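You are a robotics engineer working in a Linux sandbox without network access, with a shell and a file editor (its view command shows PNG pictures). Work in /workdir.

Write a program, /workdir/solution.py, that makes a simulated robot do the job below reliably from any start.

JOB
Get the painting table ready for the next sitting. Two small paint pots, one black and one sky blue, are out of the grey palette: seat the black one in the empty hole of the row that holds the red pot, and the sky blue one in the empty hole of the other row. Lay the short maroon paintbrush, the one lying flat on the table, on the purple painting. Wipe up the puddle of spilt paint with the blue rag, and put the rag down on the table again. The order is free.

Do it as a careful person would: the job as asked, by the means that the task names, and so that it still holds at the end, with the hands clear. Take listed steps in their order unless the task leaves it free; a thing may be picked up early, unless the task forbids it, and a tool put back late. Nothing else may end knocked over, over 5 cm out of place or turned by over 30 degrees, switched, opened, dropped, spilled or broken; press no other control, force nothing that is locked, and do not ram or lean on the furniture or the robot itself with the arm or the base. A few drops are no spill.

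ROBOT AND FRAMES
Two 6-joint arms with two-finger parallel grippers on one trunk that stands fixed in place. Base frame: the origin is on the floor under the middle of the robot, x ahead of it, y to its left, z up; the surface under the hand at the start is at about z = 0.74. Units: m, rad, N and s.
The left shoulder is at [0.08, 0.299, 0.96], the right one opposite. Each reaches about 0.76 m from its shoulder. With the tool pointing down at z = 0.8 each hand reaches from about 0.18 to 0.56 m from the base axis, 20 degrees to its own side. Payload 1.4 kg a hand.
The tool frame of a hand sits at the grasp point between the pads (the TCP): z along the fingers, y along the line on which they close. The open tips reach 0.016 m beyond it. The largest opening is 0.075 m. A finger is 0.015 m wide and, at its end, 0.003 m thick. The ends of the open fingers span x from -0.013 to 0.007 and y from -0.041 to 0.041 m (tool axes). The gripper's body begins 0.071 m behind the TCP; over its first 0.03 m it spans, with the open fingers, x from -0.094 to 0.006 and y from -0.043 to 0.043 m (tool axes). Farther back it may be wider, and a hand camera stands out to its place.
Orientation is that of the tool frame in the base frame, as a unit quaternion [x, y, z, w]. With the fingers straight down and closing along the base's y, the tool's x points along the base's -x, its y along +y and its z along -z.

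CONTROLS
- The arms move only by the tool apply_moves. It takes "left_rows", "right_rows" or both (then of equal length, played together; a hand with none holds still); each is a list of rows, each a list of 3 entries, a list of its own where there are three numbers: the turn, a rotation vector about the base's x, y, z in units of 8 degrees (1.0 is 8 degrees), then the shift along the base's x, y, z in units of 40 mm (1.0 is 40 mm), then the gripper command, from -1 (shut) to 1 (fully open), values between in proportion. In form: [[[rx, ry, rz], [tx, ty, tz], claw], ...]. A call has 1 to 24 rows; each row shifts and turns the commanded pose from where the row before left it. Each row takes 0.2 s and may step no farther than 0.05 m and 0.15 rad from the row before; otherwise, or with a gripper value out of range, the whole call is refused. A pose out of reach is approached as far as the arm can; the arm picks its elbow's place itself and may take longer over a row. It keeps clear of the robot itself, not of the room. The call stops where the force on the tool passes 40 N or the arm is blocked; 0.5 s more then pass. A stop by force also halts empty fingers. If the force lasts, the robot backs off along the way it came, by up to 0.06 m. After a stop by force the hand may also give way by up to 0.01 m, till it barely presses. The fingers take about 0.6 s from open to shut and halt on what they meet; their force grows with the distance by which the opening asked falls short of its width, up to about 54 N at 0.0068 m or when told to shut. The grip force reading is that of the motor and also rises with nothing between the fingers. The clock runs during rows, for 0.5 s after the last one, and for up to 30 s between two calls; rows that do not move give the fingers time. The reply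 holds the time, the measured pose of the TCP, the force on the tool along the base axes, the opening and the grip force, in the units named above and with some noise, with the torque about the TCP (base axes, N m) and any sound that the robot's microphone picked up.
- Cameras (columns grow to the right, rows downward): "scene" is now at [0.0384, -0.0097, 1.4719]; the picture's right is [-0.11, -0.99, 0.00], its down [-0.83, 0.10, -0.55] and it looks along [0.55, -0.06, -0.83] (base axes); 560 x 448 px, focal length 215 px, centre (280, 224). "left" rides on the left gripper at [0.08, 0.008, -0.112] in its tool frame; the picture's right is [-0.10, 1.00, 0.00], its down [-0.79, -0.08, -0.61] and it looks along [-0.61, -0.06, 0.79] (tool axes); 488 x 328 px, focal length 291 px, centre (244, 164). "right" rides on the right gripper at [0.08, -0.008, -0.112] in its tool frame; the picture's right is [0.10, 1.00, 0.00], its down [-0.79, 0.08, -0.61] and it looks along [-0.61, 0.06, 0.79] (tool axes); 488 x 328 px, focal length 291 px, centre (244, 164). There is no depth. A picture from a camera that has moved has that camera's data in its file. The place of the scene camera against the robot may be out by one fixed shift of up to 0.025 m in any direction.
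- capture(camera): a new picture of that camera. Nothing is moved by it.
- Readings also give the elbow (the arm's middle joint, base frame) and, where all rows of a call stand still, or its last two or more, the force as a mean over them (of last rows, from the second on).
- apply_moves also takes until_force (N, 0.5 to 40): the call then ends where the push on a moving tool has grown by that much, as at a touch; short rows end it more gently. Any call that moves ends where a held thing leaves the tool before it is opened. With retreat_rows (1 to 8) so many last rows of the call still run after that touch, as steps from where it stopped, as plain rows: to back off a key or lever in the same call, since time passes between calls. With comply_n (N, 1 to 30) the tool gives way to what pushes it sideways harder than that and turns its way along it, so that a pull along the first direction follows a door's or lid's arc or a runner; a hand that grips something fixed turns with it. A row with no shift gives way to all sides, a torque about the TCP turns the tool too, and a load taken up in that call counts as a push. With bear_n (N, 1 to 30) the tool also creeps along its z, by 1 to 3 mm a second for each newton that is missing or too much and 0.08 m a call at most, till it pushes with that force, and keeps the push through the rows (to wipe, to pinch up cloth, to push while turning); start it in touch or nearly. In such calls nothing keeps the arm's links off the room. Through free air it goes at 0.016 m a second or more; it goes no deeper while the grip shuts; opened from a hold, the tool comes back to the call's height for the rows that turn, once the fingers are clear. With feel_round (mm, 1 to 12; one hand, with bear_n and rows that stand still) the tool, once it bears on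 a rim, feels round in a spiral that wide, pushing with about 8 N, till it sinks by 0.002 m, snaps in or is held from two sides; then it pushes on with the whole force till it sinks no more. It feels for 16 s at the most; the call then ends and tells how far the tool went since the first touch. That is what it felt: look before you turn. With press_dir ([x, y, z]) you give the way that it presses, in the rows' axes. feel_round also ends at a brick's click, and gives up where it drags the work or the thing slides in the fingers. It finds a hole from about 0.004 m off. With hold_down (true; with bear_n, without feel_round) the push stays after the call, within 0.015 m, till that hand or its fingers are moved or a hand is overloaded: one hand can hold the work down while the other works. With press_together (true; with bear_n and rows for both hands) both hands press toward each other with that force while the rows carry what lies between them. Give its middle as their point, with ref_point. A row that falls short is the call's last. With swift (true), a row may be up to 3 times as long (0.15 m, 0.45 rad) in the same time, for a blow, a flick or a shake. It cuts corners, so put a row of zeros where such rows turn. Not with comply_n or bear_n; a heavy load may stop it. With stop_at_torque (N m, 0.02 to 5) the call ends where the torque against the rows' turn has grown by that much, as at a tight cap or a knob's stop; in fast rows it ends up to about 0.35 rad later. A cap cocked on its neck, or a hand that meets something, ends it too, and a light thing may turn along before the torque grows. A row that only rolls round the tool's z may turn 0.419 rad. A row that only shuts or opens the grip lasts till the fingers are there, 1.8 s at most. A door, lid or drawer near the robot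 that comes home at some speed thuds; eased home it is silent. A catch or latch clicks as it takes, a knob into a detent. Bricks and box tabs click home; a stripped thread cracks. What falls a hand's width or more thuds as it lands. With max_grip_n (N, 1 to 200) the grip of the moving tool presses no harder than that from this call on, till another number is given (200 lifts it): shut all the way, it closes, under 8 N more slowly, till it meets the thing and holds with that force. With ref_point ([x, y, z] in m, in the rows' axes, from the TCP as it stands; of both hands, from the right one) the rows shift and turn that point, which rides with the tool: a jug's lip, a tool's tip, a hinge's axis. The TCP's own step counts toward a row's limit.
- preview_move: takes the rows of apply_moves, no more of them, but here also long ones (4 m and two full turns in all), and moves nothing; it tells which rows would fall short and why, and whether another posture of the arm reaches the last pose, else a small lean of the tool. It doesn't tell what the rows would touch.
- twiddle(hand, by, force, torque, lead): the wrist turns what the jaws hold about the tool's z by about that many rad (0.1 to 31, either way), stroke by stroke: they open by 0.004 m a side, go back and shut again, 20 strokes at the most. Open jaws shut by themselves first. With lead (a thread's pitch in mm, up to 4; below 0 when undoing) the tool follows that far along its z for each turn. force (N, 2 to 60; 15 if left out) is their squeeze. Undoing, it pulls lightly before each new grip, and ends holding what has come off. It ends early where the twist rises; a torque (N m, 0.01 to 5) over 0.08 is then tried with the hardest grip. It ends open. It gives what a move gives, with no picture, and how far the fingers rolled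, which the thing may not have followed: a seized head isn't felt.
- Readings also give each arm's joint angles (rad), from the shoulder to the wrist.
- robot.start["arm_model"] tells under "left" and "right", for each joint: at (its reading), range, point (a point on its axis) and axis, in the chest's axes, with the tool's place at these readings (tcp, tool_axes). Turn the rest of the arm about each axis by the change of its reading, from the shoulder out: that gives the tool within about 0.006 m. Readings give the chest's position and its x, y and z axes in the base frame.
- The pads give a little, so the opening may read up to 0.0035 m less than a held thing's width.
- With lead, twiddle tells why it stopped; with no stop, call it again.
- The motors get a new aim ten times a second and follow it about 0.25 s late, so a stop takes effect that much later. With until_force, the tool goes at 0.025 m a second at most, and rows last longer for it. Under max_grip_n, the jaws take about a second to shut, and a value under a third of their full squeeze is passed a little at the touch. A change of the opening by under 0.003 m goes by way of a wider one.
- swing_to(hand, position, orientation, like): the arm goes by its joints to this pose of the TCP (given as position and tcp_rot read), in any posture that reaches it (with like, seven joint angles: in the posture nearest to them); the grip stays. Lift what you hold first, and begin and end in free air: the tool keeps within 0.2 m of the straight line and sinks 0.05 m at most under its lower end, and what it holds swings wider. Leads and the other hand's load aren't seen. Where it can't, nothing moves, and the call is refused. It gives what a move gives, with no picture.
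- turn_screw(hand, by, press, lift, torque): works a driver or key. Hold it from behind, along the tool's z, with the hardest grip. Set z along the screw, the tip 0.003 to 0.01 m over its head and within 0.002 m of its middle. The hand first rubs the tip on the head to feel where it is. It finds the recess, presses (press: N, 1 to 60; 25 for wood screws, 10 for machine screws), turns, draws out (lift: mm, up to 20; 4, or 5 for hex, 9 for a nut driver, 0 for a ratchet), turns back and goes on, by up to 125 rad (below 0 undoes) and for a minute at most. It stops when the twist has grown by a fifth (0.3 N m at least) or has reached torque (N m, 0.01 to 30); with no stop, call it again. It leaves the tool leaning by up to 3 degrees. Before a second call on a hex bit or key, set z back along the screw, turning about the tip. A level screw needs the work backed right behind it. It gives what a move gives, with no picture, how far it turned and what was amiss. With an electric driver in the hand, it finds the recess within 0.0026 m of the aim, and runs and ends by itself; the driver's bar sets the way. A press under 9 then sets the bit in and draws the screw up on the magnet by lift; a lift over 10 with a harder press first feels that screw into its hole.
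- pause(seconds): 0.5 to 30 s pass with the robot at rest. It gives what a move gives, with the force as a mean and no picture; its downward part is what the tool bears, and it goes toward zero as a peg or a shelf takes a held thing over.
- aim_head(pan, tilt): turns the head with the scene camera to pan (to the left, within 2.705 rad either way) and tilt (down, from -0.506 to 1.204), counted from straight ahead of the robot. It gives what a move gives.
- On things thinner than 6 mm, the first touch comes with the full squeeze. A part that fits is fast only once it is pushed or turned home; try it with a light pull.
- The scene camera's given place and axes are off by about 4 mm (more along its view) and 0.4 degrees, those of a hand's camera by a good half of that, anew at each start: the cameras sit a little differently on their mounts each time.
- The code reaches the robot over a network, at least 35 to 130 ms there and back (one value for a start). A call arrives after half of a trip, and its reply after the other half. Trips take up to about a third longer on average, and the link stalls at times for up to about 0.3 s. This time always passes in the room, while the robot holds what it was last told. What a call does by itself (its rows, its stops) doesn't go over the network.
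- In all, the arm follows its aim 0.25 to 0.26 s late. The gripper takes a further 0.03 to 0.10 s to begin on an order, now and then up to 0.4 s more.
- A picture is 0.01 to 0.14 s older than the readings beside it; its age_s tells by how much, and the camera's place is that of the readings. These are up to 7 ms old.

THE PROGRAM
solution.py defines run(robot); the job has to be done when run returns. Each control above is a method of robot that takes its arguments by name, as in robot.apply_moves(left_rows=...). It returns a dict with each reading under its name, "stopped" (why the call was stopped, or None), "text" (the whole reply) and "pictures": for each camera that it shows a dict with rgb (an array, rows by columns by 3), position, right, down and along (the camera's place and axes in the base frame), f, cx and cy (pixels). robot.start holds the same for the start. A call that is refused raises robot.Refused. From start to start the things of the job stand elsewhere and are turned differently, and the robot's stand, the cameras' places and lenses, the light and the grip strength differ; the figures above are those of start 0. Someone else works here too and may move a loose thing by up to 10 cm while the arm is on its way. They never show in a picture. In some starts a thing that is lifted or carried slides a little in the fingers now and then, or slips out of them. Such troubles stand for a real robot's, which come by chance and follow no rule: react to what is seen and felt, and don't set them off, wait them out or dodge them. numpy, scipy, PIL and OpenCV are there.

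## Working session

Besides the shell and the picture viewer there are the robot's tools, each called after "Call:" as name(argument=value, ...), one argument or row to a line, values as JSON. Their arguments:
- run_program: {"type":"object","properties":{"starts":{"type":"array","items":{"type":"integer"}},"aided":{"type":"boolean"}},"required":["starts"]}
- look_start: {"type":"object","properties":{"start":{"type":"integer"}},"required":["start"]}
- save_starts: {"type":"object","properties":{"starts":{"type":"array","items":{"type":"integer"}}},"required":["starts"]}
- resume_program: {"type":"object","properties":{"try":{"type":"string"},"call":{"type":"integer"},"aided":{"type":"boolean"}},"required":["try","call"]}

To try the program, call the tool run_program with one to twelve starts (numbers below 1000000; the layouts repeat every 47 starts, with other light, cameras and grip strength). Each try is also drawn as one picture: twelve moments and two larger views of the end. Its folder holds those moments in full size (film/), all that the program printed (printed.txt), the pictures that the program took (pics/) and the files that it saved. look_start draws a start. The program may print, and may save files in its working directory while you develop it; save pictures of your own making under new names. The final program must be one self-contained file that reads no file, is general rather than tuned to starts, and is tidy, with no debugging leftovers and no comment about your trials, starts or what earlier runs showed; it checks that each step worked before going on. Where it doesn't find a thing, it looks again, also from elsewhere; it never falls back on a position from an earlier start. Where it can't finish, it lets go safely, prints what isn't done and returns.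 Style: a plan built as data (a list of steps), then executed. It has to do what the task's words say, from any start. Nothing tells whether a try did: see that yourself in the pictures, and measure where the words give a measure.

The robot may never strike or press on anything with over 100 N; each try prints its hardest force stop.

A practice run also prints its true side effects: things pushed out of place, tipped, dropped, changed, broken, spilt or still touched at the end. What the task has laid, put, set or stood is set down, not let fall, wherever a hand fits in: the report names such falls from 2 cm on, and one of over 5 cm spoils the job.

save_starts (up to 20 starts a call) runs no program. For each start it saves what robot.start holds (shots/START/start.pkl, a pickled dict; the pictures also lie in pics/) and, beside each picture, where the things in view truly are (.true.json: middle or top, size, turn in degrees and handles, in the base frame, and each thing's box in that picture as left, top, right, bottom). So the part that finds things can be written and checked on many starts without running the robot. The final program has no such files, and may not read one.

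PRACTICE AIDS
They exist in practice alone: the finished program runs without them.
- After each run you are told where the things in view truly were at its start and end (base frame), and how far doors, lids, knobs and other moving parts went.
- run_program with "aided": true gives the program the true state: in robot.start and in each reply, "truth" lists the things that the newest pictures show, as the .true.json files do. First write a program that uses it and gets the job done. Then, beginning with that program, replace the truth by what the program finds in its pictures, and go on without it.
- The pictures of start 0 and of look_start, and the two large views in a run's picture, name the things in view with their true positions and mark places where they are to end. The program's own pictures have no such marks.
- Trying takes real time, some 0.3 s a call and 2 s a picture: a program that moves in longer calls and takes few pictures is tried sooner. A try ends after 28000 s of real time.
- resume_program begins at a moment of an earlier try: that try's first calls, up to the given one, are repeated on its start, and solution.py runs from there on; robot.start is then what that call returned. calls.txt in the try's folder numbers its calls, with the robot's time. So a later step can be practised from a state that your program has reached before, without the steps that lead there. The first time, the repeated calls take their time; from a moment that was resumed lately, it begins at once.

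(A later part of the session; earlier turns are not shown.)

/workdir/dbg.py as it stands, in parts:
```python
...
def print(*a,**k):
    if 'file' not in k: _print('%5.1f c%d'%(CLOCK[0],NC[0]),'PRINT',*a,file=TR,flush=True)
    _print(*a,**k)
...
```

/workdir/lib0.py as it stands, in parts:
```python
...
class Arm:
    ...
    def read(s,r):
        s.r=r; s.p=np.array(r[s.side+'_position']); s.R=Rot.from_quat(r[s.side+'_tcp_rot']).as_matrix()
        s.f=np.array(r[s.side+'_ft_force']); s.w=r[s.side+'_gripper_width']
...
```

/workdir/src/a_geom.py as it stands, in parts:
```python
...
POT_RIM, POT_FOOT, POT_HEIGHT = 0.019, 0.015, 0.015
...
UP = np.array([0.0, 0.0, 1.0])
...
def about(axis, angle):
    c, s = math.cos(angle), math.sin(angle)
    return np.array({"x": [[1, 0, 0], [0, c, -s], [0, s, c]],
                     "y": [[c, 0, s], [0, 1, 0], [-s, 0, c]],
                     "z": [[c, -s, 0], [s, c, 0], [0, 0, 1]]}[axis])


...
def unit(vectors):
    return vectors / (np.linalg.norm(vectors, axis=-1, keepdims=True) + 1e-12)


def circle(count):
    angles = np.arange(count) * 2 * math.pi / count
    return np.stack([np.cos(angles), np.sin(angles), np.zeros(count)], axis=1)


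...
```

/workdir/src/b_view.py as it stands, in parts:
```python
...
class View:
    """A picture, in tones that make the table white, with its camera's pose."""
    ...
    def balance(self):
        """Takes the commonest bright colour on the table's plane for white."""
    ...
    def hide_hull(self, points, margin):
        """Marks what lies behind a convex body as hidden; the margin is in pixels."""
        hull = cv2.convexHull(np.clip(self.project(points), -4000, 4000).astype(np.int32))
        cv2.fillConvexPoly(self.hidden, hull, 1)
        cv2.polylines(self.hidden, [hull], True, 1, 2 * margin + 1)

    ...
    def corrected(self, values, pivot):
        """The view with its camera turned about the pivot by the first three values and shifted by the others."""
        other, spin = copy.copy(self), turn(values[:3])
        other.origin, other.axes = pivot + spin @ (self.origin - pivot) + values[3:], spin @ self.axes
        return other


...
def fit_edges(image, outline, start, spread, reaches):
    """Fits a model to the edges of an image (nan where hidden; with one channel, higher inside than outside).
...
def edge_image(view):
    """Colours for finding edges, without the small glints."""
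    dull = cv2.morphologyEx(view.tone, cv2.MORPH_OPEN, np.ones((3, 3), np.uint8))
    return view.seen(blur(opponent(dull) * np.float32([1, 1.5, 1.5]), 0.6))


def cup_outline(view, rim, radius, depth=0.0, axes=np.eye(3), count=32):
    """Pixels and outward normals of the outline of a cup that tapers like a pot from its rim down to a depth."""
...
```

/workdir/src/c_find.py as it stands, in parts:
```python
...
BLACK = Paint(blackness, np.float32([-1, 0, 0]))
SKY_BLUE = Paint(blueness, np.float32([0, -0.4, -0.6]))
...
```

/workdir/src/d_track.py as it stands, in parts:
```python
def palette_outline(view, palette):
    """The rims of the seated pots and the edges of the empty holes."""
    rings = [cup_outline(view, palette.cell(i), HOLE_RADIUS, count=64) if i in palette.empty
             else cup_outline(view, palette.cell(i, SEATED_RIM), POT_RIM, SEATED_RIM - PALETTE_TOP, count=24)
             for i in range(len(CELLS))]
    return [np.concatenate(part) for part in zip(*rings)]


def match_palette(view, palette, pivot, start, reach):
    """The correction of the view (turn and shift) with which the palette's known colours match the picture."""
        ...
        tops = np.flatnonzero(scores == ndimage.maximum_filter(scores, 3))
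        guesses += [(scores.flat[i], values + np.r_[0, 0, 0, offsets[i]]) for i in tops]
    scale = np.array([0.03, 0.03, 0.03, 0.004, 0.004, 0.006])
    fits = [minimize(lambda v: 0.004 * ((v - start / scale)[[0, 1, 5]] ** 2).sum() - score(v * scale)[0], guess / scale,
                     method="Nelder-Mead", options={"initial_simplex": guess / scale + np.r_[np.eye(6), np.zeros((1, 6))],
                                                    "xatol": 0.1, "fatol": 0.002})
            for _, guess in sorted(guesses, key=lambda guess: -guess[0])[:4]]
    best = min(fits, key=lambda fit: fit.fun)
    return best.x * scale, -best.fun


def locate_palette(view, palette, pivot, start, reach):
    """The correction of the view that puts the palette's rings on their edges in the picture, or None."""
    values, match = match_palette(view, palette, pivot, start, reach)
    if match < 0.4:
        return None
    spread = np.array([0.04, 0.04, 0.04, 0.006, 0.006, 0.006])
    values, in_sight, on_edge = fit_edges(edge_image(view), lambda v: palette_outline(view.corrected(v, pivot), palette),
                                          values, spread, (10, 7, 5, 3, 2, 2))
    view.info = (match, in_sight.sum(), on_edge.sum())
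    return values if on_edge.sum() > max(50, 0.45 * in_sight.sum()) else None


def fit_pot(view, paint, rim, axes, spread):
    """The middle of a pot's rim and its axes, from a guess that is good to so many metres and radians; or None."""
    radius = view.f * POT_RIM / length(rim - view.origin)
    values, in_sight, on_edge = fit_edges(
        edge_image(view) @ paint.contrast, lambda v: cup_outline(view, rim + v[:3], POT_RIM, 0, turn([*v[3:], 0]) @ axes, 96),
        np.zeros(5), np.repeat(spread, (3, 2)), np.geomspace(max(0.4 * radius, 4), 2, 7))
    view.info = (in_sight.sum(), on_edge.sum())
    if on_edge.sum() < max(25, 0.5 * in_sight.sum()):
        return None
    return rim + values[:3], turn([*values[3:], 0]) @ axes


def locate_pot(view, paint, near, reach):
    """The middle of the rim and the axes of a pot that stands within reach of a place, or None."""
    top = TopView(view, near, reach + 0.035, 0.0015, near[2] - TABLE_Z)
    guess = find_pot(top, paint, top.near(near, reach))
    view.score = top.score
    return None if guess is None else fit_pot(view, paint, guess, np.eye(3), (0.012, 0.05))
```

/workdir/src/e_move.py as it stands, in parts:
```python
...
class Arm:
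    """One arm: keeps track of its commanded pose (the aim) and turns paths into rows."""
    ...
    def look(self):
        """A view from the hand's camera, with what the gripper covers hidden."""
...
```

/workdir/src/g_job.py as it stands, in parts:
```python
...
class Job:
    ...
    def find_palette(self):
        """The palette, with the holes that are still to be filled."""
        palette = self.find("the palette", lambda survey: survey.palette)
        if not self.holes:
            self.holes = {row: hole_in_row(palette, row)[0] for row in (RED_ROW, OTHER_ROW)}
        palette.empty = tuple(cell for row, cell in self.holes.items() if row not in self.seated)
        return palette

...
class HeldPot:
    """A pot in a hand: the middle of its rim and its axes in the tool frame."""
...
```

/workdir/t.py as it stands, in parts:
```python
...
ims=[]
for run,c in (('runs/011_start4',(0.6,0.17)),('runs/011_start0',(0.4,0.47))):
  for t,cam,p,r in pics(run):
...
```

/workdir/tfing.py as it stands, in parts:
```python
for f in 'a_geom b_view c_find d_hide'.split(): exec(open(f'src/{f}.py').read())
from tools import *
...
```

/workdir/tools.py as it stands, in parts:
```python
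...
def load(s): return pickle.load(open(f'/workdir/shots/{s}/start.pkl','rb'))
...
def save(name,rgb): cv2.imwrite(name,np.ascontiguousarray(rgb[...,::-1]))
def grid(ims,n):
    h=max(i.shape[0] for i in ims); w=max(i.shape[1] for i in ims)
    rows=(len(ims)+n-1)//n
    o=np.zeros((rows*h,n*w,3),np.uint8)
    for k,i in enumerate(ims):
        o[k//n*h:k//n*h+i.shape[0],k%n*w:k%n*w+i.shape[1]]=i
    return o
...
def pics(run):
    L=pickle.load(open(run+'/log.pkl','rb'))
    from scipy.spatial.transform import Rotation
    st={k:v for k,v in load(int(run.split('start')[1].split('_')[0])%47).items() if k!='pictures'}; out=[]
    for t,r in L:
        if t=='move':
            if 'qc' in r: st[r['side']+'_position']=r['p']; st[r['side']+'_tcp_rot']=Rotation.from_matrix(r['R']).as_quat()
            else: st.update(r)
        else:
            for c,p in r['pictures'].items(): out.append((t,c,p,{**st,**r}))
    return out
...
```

View /workdir/tmp/a.png

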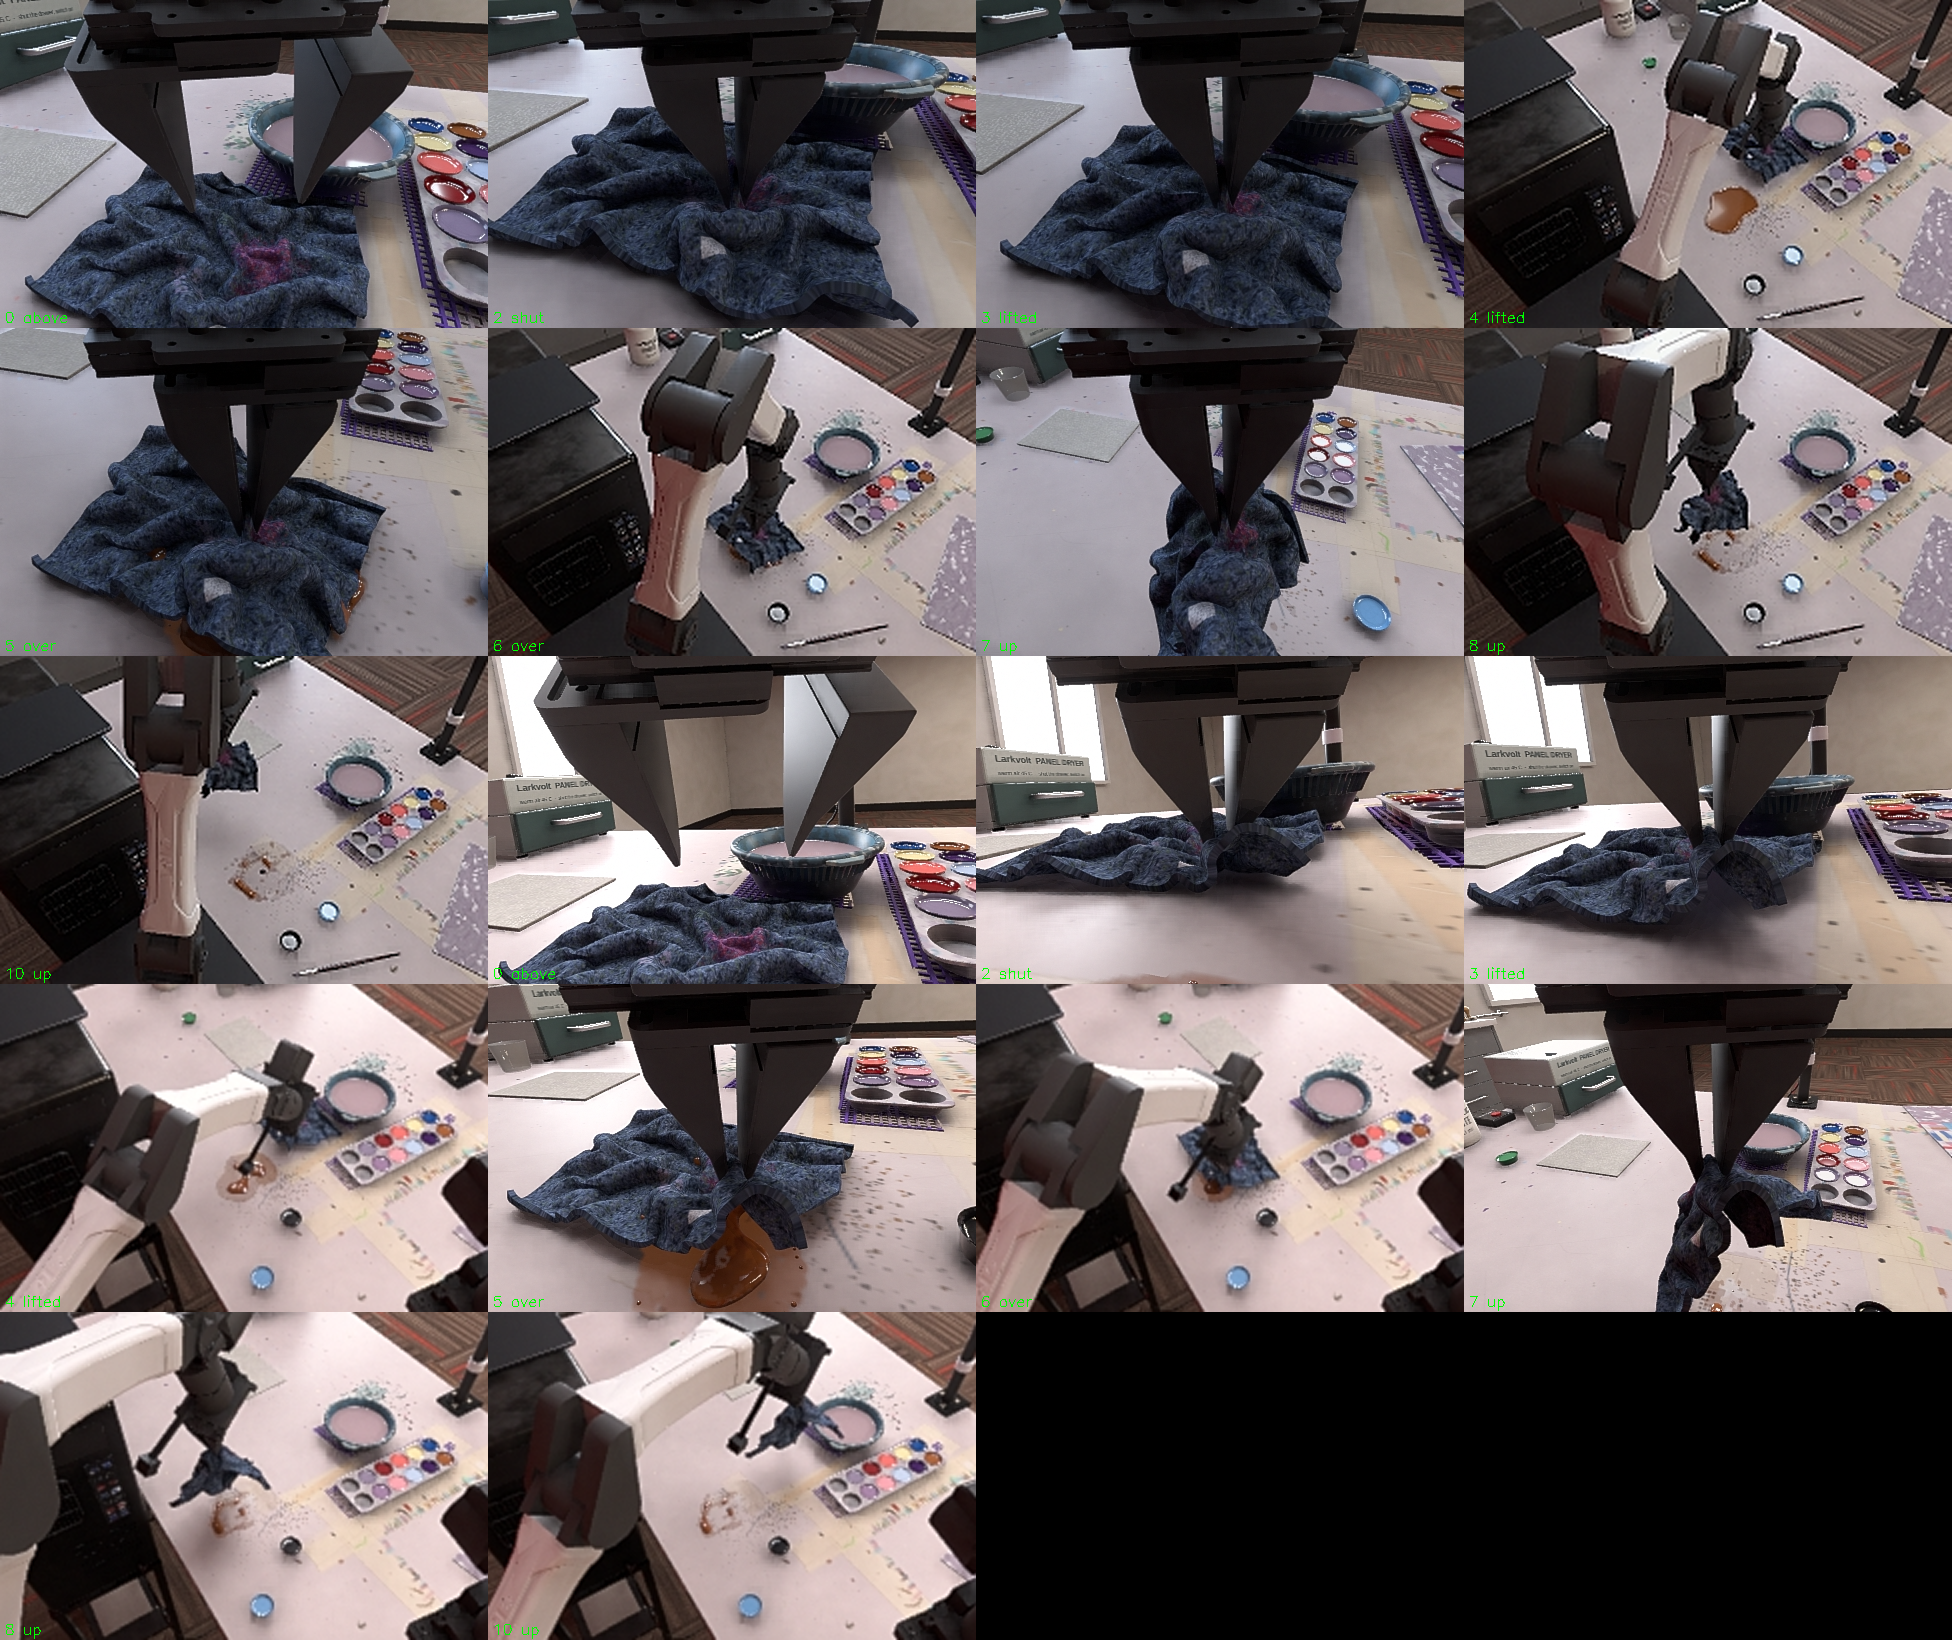

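```bash
cd /workdir && python - <<'E'
import re
s=open('src/d_track.py').read()
a=s.index('def locate_palette'); b=s.index('def locate_pot')
s=s[:a]+'''def locate_palette(view, palette, pivot, start, reach):
    """The correction of the view that puts most of the palette's rings on edges in the picture, or None."""
    image, spread = edge_image(view), np.array([0.025, 0.025, 0.025, 0.005, 0.005, 0.005])
    guesses = [match_palette(view, palette, pivot, start, reach), start]
    guesses += [guess + np.r_[0, 0, 0, 0.005 * sign * view.axes[:, 2]] for guess in guesses for sign in (-1, 1)]
    fits = [fit_edges(image, lambda v: palette_outline(view.corrected(v, pivot), palette), guess, spread, (10, 7, 5, 3, 2, 2))
            for guess in guesses]
    values, in_sight, on_edge = max(fits, key=lambda fit: fit[2].sum() - 0.4 * fit[1].sum())
    view.info = (np.argmax([fit[2].sum() - 0.4 * fit[1].sum() for fit in fits]), in_sight.sum(), on_edge.sum())
    return values if on_edge.sum() > max(50, 0.5 * in_sight.sum()) else None


'''+s[s.index('def fit_pot'):]
s=s.replace("    return best.x * scale, -best.fun\n","    return best.x * scale\n")
open('src/d_track.py','w').write(s)
E
cat > theld.py <<'E'
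for f in 'a_geom b_view c_find d_hide d_track e_move f_plan g_job'.split(): exec(open(f'src/{f}.py').read())
from tools import *
import types,sys,time
np.set_printoptions(suppress=True,precision=1,linewidth=200)
run='runs/011_start4'; P=pics(run); s=load(4)
class Rob:
    start=s
    def capture(self,camera): return {'pictures':{camera:self.p}}
rob=Rob(); rd=dict(s); arm=Arm(rob,'right',rd); arm.camera_offsets=[np.array([1,-.3,-3])/1e3]
def view(k):
    t,c,p,r=P[k]; rd.update(r); rob.p=p; return arm.look()
ims=[]
for paint,first,last,scene,empty,rim0,ax0 in ((BLACK,9,22,2,(0,1),[-2.9,0,7.2],[-37.8,-2,-43]),(BLACK,30,37,23,(0,1),[-.6,0,11.1],[-37.8,-2,-43]),(SKY_BLUE,44,59,39,(0,),[3.2,0,10.3],[-28.9,-3.5,-49.4])):
    sv=View(P[scene][2]); sv.balance(); sv.origin+=[.0013,-.0084,0]; pal=find_palette(sv); pal.empty=empty
    z=unit(np.array(ax0)); y=unit(np.cross(z,[1,0,0])); A=np.array([np.cross(y,z),y,z]).T; rim0=np.array(rim0)/1e3
    values=np.zeros(6)
    for k in range(first,last+1):
        v=view(k); pos,hand=arm.pose
        def pose(x): return pos+hand@(rim0+[x[0],0,x[1]]), hand@about('y',x[2])@A
        def outline(x):
            r,a=pose(x); return cup_outline(v,r,POT_RIM,POT_HEIGHT,a,96)
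        out=''
        for img in (edge_image(v),edge_image(v)@paint.contrast):
            x,sight,on=fit_edges(img,outline,np.zeros(3),np.array([.002,.002,.06]),(8,6,4,3,2,2))
            r,a=pose(x); foot=(r-POT_HEIGHT*a[:,2]-pos)@hand
            out+=' | %s %4.1f foot %s %d/%d'%(x[:2]*1e3,np.degrees(x[2]),foot*1e3,on.sum(),sight.sum())
            if img.ndim==3: px=outline(x)[0]
        h=HeldPot(arm,paint,rim0,A); body=[rim0+(radius*circle(12)-d*UP)@A.T for radius,d in ((POT_RIM,0),(POT_FOOT,POT_HEIGHT))]
        v.hide_hull(pos+np.concatenate(body)@hand.T,3)
        im=cv2.resize(v.rgb.astype(np.uint8),None,fx=2,fy=2,interpolation=cv2.INTER_CUBIC)
        if k>first:
            t0=time.time(); f=locate_palette(v,pal,pos,values,.12 if k==first+1 else .012)
            out+=' || %s %s %s %.1fs'%(None if f is None else np.degrees(f[:3]),None if f is None else f[3:]*1e3,np.array(v.info),time.time()-t0)
            if f is not None:
                values=f
                for q in palette_outline(v.corrected(f,pos),pal)[0]: cv2.circle(im,tuple((q*2-.5).round().astype(int).tolist()),1,(0,255,0),-1)
        for q in px: cv2.circle(im,tuple((q*2-.5).round().astype(int).tolist()),1,(255,255,0),-1)
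        print(k,out)
        if k in (9,13,19,34,44,49,52,55,59): ims.append(im[::-1,::-1][250:600,250:750])
save('tmp/a.png',grid(ims,3))
E
python theld.py
```

```text
9  | [-2.3  0.9]  3.4 foot [ 5.4  0.5 18.7] 60/73 | [-2.3  0.9]  3.4 foot [ 5.4  0.5 18.7] 60/73
10  | [0.4 0.2] -3.8 foot [ 6.7  0.5 19.3] 33/70 | [0.5 0.1] -3.8 foot [ 6.7  0.5 19.2] 30/70 || [-2.4  1.   0.6] [-0.2  0.1 -5. ] [  1 312 228] 1.8s
11  | [-1.4 -0.3]  2.7 foot [ 6.1  0.5 17.7] 40/71 | [-1.4 -0.2]  2.8 foot [ 6.2  0.5 17.7] 34/71 || [-2.8  1.5  0.2] [ 1.4 -1.7 -6.2] [  2 349 276] 0.7s
12  | [-0.5 -0.1]  0.6 foot [ 6.6  0.5 18.3] 42/71 | [-1.6 -0.4]  4.0 foot [ 6.2  0.5 17.4] 38/73 || [-2.8  1.7  0.3] [ 2.7 -3.9 -6.1] [  1 315 228] 0.9s
13  | [ 0.2 -0.2] -2.0 foot [ 6.8  0.5 18.6] 29/71 | [ 0.2 -0.3] -1.9 foot [ 6.8  0.5 18.5] 26/71 || [-2.9  1.6 -0. ] [ 2.6 -3.8 -6.2] [  4 305 232] 0.7s
14  | [-0.1  0.1]  0.3 foot [ 6.9  0.5 18.5] 36/71 | [-0.1 -0.3] -1.0 foot [ 6.7  0.5 18.3] 35/71 || [-2.6  1.6  1. ] [ 1.3 -3.6 -5.7] [  5 287 213] 0.7s
15  | [-0.5 -0.1]  0.7 foot [ 6.6  0.5 18.2] 36/71 | [-1.8 -0.2]  3.7 foot [ 5.9  0.5 17.6] 45/71 || [-2.7  1.4  1.2] [ 0.5 -1.5 -6.2] [  1 336 268] 0.8s
16  | [-1.3 -0.3]  0.6 foot [ 5.8  0.5 18. ] 45/72 | [ 0.6 -0.4] -4.0 foot [ 6.8  0.5 18.7] 31/70 || [-2.8  1.6  1.2] [ 0.8 -1.3 -6.4] [  1 315 232] 0.7s
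17  | [-0.1 -0.4] -0.7 foot [ 6.8  0.5 18.2] 43/72 | [-0.1 -0.4] -0.8 foot [ 6.8  0.5 18.2] 42/72 || [-2.7  1.6  1.6] [-0.1 -3.5 -5.6] [  4 278 199] 0.7s
18  | [0.1 0.1]  0.5 foot [ 7.2  0.5 18.5] 35/71 | [0.  0.2] -0.6 foot [ 6.9  0.5 18.7] 23/71 || [-2.8  1.5  1.7] [ 1.6 -5.  -6.3] [  4 360 302] 0.8s
19  | [0.5 0. ] -0.9 foot [ 7.4  0.5 18.6] 45/71 | [0.5 0. ] -0.8 foot [ 7.3  0.5 18.6] 41/71 || [-2.7  1.6  1.8] [ 1.2 -4.1 -5.9] [  4 284 212] 0.9s
20  | [-1.2 -0.6]  0.5 foot [ 5.9  0.5 17.8] 42/71 | [-2.5 -0.6]  3.8 foot [ 5.2  0.5 17.1] 37/70 || [-3.   1.9  0.9] [ 3.4 -3.8 -7. ] [  2 326 251] 0.7s
21  | [-1.  -0.4]  0.9 foot [ 6.1  0.5 17.9] 41/71 | [-2.5 -0.3]  4.0 foot [ 5.3  0.5 17.4] 34/71 || [-2.9  1.7  1. ] [ 3.4 -1.1 -6.4] [  5 325 240] 0.7s
22  | [ 0.2 -0.6] -0.6 foot [ 7.1  0.5 18. ] 45/72 | [ 0.2 -0.6] -0.7 foot [ 7.1  0.5 17.9] 41/72 || [-2.8  1.6  1.8] [ 2.  -1.4 -5.9] [  5 283 201] 0.7s
30  | [-1.9  0.7]  3.1 foot [ 8.   0.5 22.5] 63/73 | [-1.8  0.7]  3.2 foot [ 8.1  0.5 22.5] 62/73
31  | [ 0.7 -0. ] -4.8 foot [ 9.1  0.5 23.1] 33/70 | [ 0.8 -0.3] -4.9 foot [ 9.1  0.5 22.9] 24/70 || [-2.5  1.6  0.3] [ 0.6  3.  -4.4] [  0 324 242] 1.9s
32  | [-1.5 -0.2]  0.4 foot [ 7.9  0.5 22.1] 44/73 | [-2.7 -0.6]  3.7 foot [ 7.3  0.5 21.1] 50/73 || [-2.7  1.5 -0.4] [ 3.8 -0.1 -6.4] [  4 333 252] 0.8s
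33  | [ 0.6 -0.5] -4.2 foot [ 9.1  0.5 22.6] 34/70 | [ 0.6 -0.6] -4.3 foot [ 9.1  0.5 22.5] 30/70 || [-2.7  1.5 -0.6] [ 4.3 -1.2 -5.8] [  1 320 247] 0.8s
34  | [-2.1 -1.5]  4.7 foot [ 8.1  0.5 20. ] 52/73 | [-2.3 -1.1]  4.5 foot [ 7.8  0.5 20.4] 40/73 || [-2.7  1.6 -0.3] [ 3.7 -0.2 -5.7] [  5 269 201] 0.7s
35  | [-0.9 -0.5]  0.3 foot [ 8.5  0.5 21.8] 46/72 | [-2.4 -0.6]  3.9 foot [ 7.7  0.5 21.1] 52/72 || [-2.8  1.7 -0.7] [ 4.1  2.8 -6.7] [  2 332 256] 0.9s
36  | [-1.1 -0.4]  0.1 foot [ 8.2  0.5 22. ] 44/72 | [ 1.3 -0.4] -5.7 foot [ 9.4  0.5 22.9] 22/69 || [-2.8  1.7 -1. ] [ 4.2  3.2 -6. ] [  4 326 255] 0.7s
37  | [ 2.1 -0.9] -7.2 foot [ 9.9  0.5 22.6] 32/69 | [-1.3 -0.6]  1.0 foot [ 8.2  0.5 21.6] 40/72 || [-2.5  1.6 -0.8] [ 3.1  3.2 -5.2] [  4 271 194] 0.7s
44  | [-1.7  0.1]  3.3 foot [ 9.8  0.9 22.9] 62/69 | [-1.6 -0.1]  4.0 foot [10.   0.9 22.6] 61/69
45  | [-1.5 -0.1]  3.0 foot [ 9.9  0.9 22.7] 61/68 | [ 0.1 -0.3] -0.1 foot [10.9  0.9 23. ] 27/68 || [-2.2  0.7  2.2] [-9.5  0.9 -3. ] [  0 148 111] 1.9s
46  | [-1.6 -0.2]  1.8 foot [ 9.6  0.9 22.8] 60/68 | [-1.6 -0.1]  1.8 foot [ 9.5  0.9 22.8] 57/68 || [-1.8  1.5  1.8] [-2.3 -2.3 -3.3] [  5 225 171] 0.7s
47  | [-1.1 -0.7]  3.3 foot [10.4  0.9 22.1] 65/69 | [-1.1 -0.5]  4.0 foot [10.5  0.9 22.2] 40/70 || [-2.1  0.8  1.4] [-4.2 -3.5 -5.3] [  4 168 111] 0.8s
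48  | [-1.  -0.9]  3.1 foot [10.4  0.9 21.9] 61/68 | [-1.2 -0.5]  2.6 foot [10.1  0.9 22.3] 63/68 || [-1.8  1.6  1.7] [-2.  -2.9 -4.1] [  0 211 153] 0.7s
49  | [-1.8 -0.6]  1.8 foot [ 9.4  0.9 22.3] 60/68 | [-1.9 -0.6]  2.2 foot [ 9.3  0.9 22.3] 52/68 || [-2.3  1.2  1.7] [-4.1 -1.7 -4.3] [  1 164 115] 0.9s
50  | [-1.2 -0.1]  2.3 foot [10.1  0.9 22.8] 56/68 | [-1.4  0. ]  1.9 foot [ 9.8  0.9 23. ] 50/68 || [-1.6  1.7  1.2] [-1.8 -0.4 -4.6] [  1 211 164] 0.9s
51  | [-1.6 -0.3]  3.2 foot [ 9.9  0.9 22.5] 63/68 | [-1.7 -0. ]  3.4 foot [ 9.8  0.9 22.7] 37/69 || [-2.   1.5  0.7] [ 1.1 -3.  -4.6] [  3 175 117] 1.0s
52  | [-1.4 -1. ]  4.1 foot [10.3  0.9 21.7] 68/70 | [-1.6 -0.5]  3.0 foot [ 9.8  0.9 22.3] 45/68 || [-1.9  1.7  0.9] [-0.  -3.4 -4.1] [  1 207 142] 0.7s
53  | [-1.4 -0.9]  3.8 foot [10.2  0.9 21.8] 68/70 | [-1.6 -0.7]  2.9 foot [ 9.8  0.9 22.1] 40/69 || [-2.1  1.9  1. ] [-0.8 -0.9 -3.9] [  2 205 142] 0.7s
54  | [-0.6 -0.1] -1.7 foot [ 9.8  0.9 23.3] 55/68 | [-1.2 -0.7]  2.6 foot [10.1  0.9 22.2] 66/68 || [-2.3  1.4  0.3] [ 1.3  0.1 -4.6] [  5 168 119] 0.8s
55  | [-1.6  0.5]  3.1 foot [ 9.8  0.9 23.3] 60/68 | [-1.7  0.5]  2.1 foot [ 9.6  0.9 23.4] 60/68 || [-2.   2.   0.6] [-0.6  1.1 -4.8] [  0 201 142] 1.0s
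56  | [-1.8  0.2]  2.1 foot [ 9.4  0.9 23.2] 64/68 | [-1.9  0.4]  1.6 foot [ 9.2  0.9 23.4] 55/68 || [-1.9  1.8  0.3] [ 0.6 -1.6 -3.9] [  1 206 152] 0.8s
57  | [-1.4  0.8]  2.3 foot [ 9.9  0.9 23.7] 57/69 | [-1.3  0.6]  1.9 foot [ 9.9  0.9 23.5] 51/68 || [-1.8  1.7  0.3] [ 1.5 -1.9 -3.9] [  1 215 156] 0.7s
58  | [-1.7 -0.2]  2.6 foot [ 9.6  0.9 22.7] 64/68 | [-1.8  0.1]  2.1 foot [ 9.4  0.9 23. ] 61/68 || [-1.9  1.7  0.5] [-0.2  1.2 -4.3] [  2 188 132] 0.7s
59  | [-0.  -0.4] -0.6 foot [10.6  0.9 22.9] 40/67 | [-1.7  0.1]  4.1 foot [ 9.9  0.9 22.7] 47/70 || [-3.3  2.7  0.8] [ 0.6  1.6 -3.3] [  1 167 122] 0.7s
```

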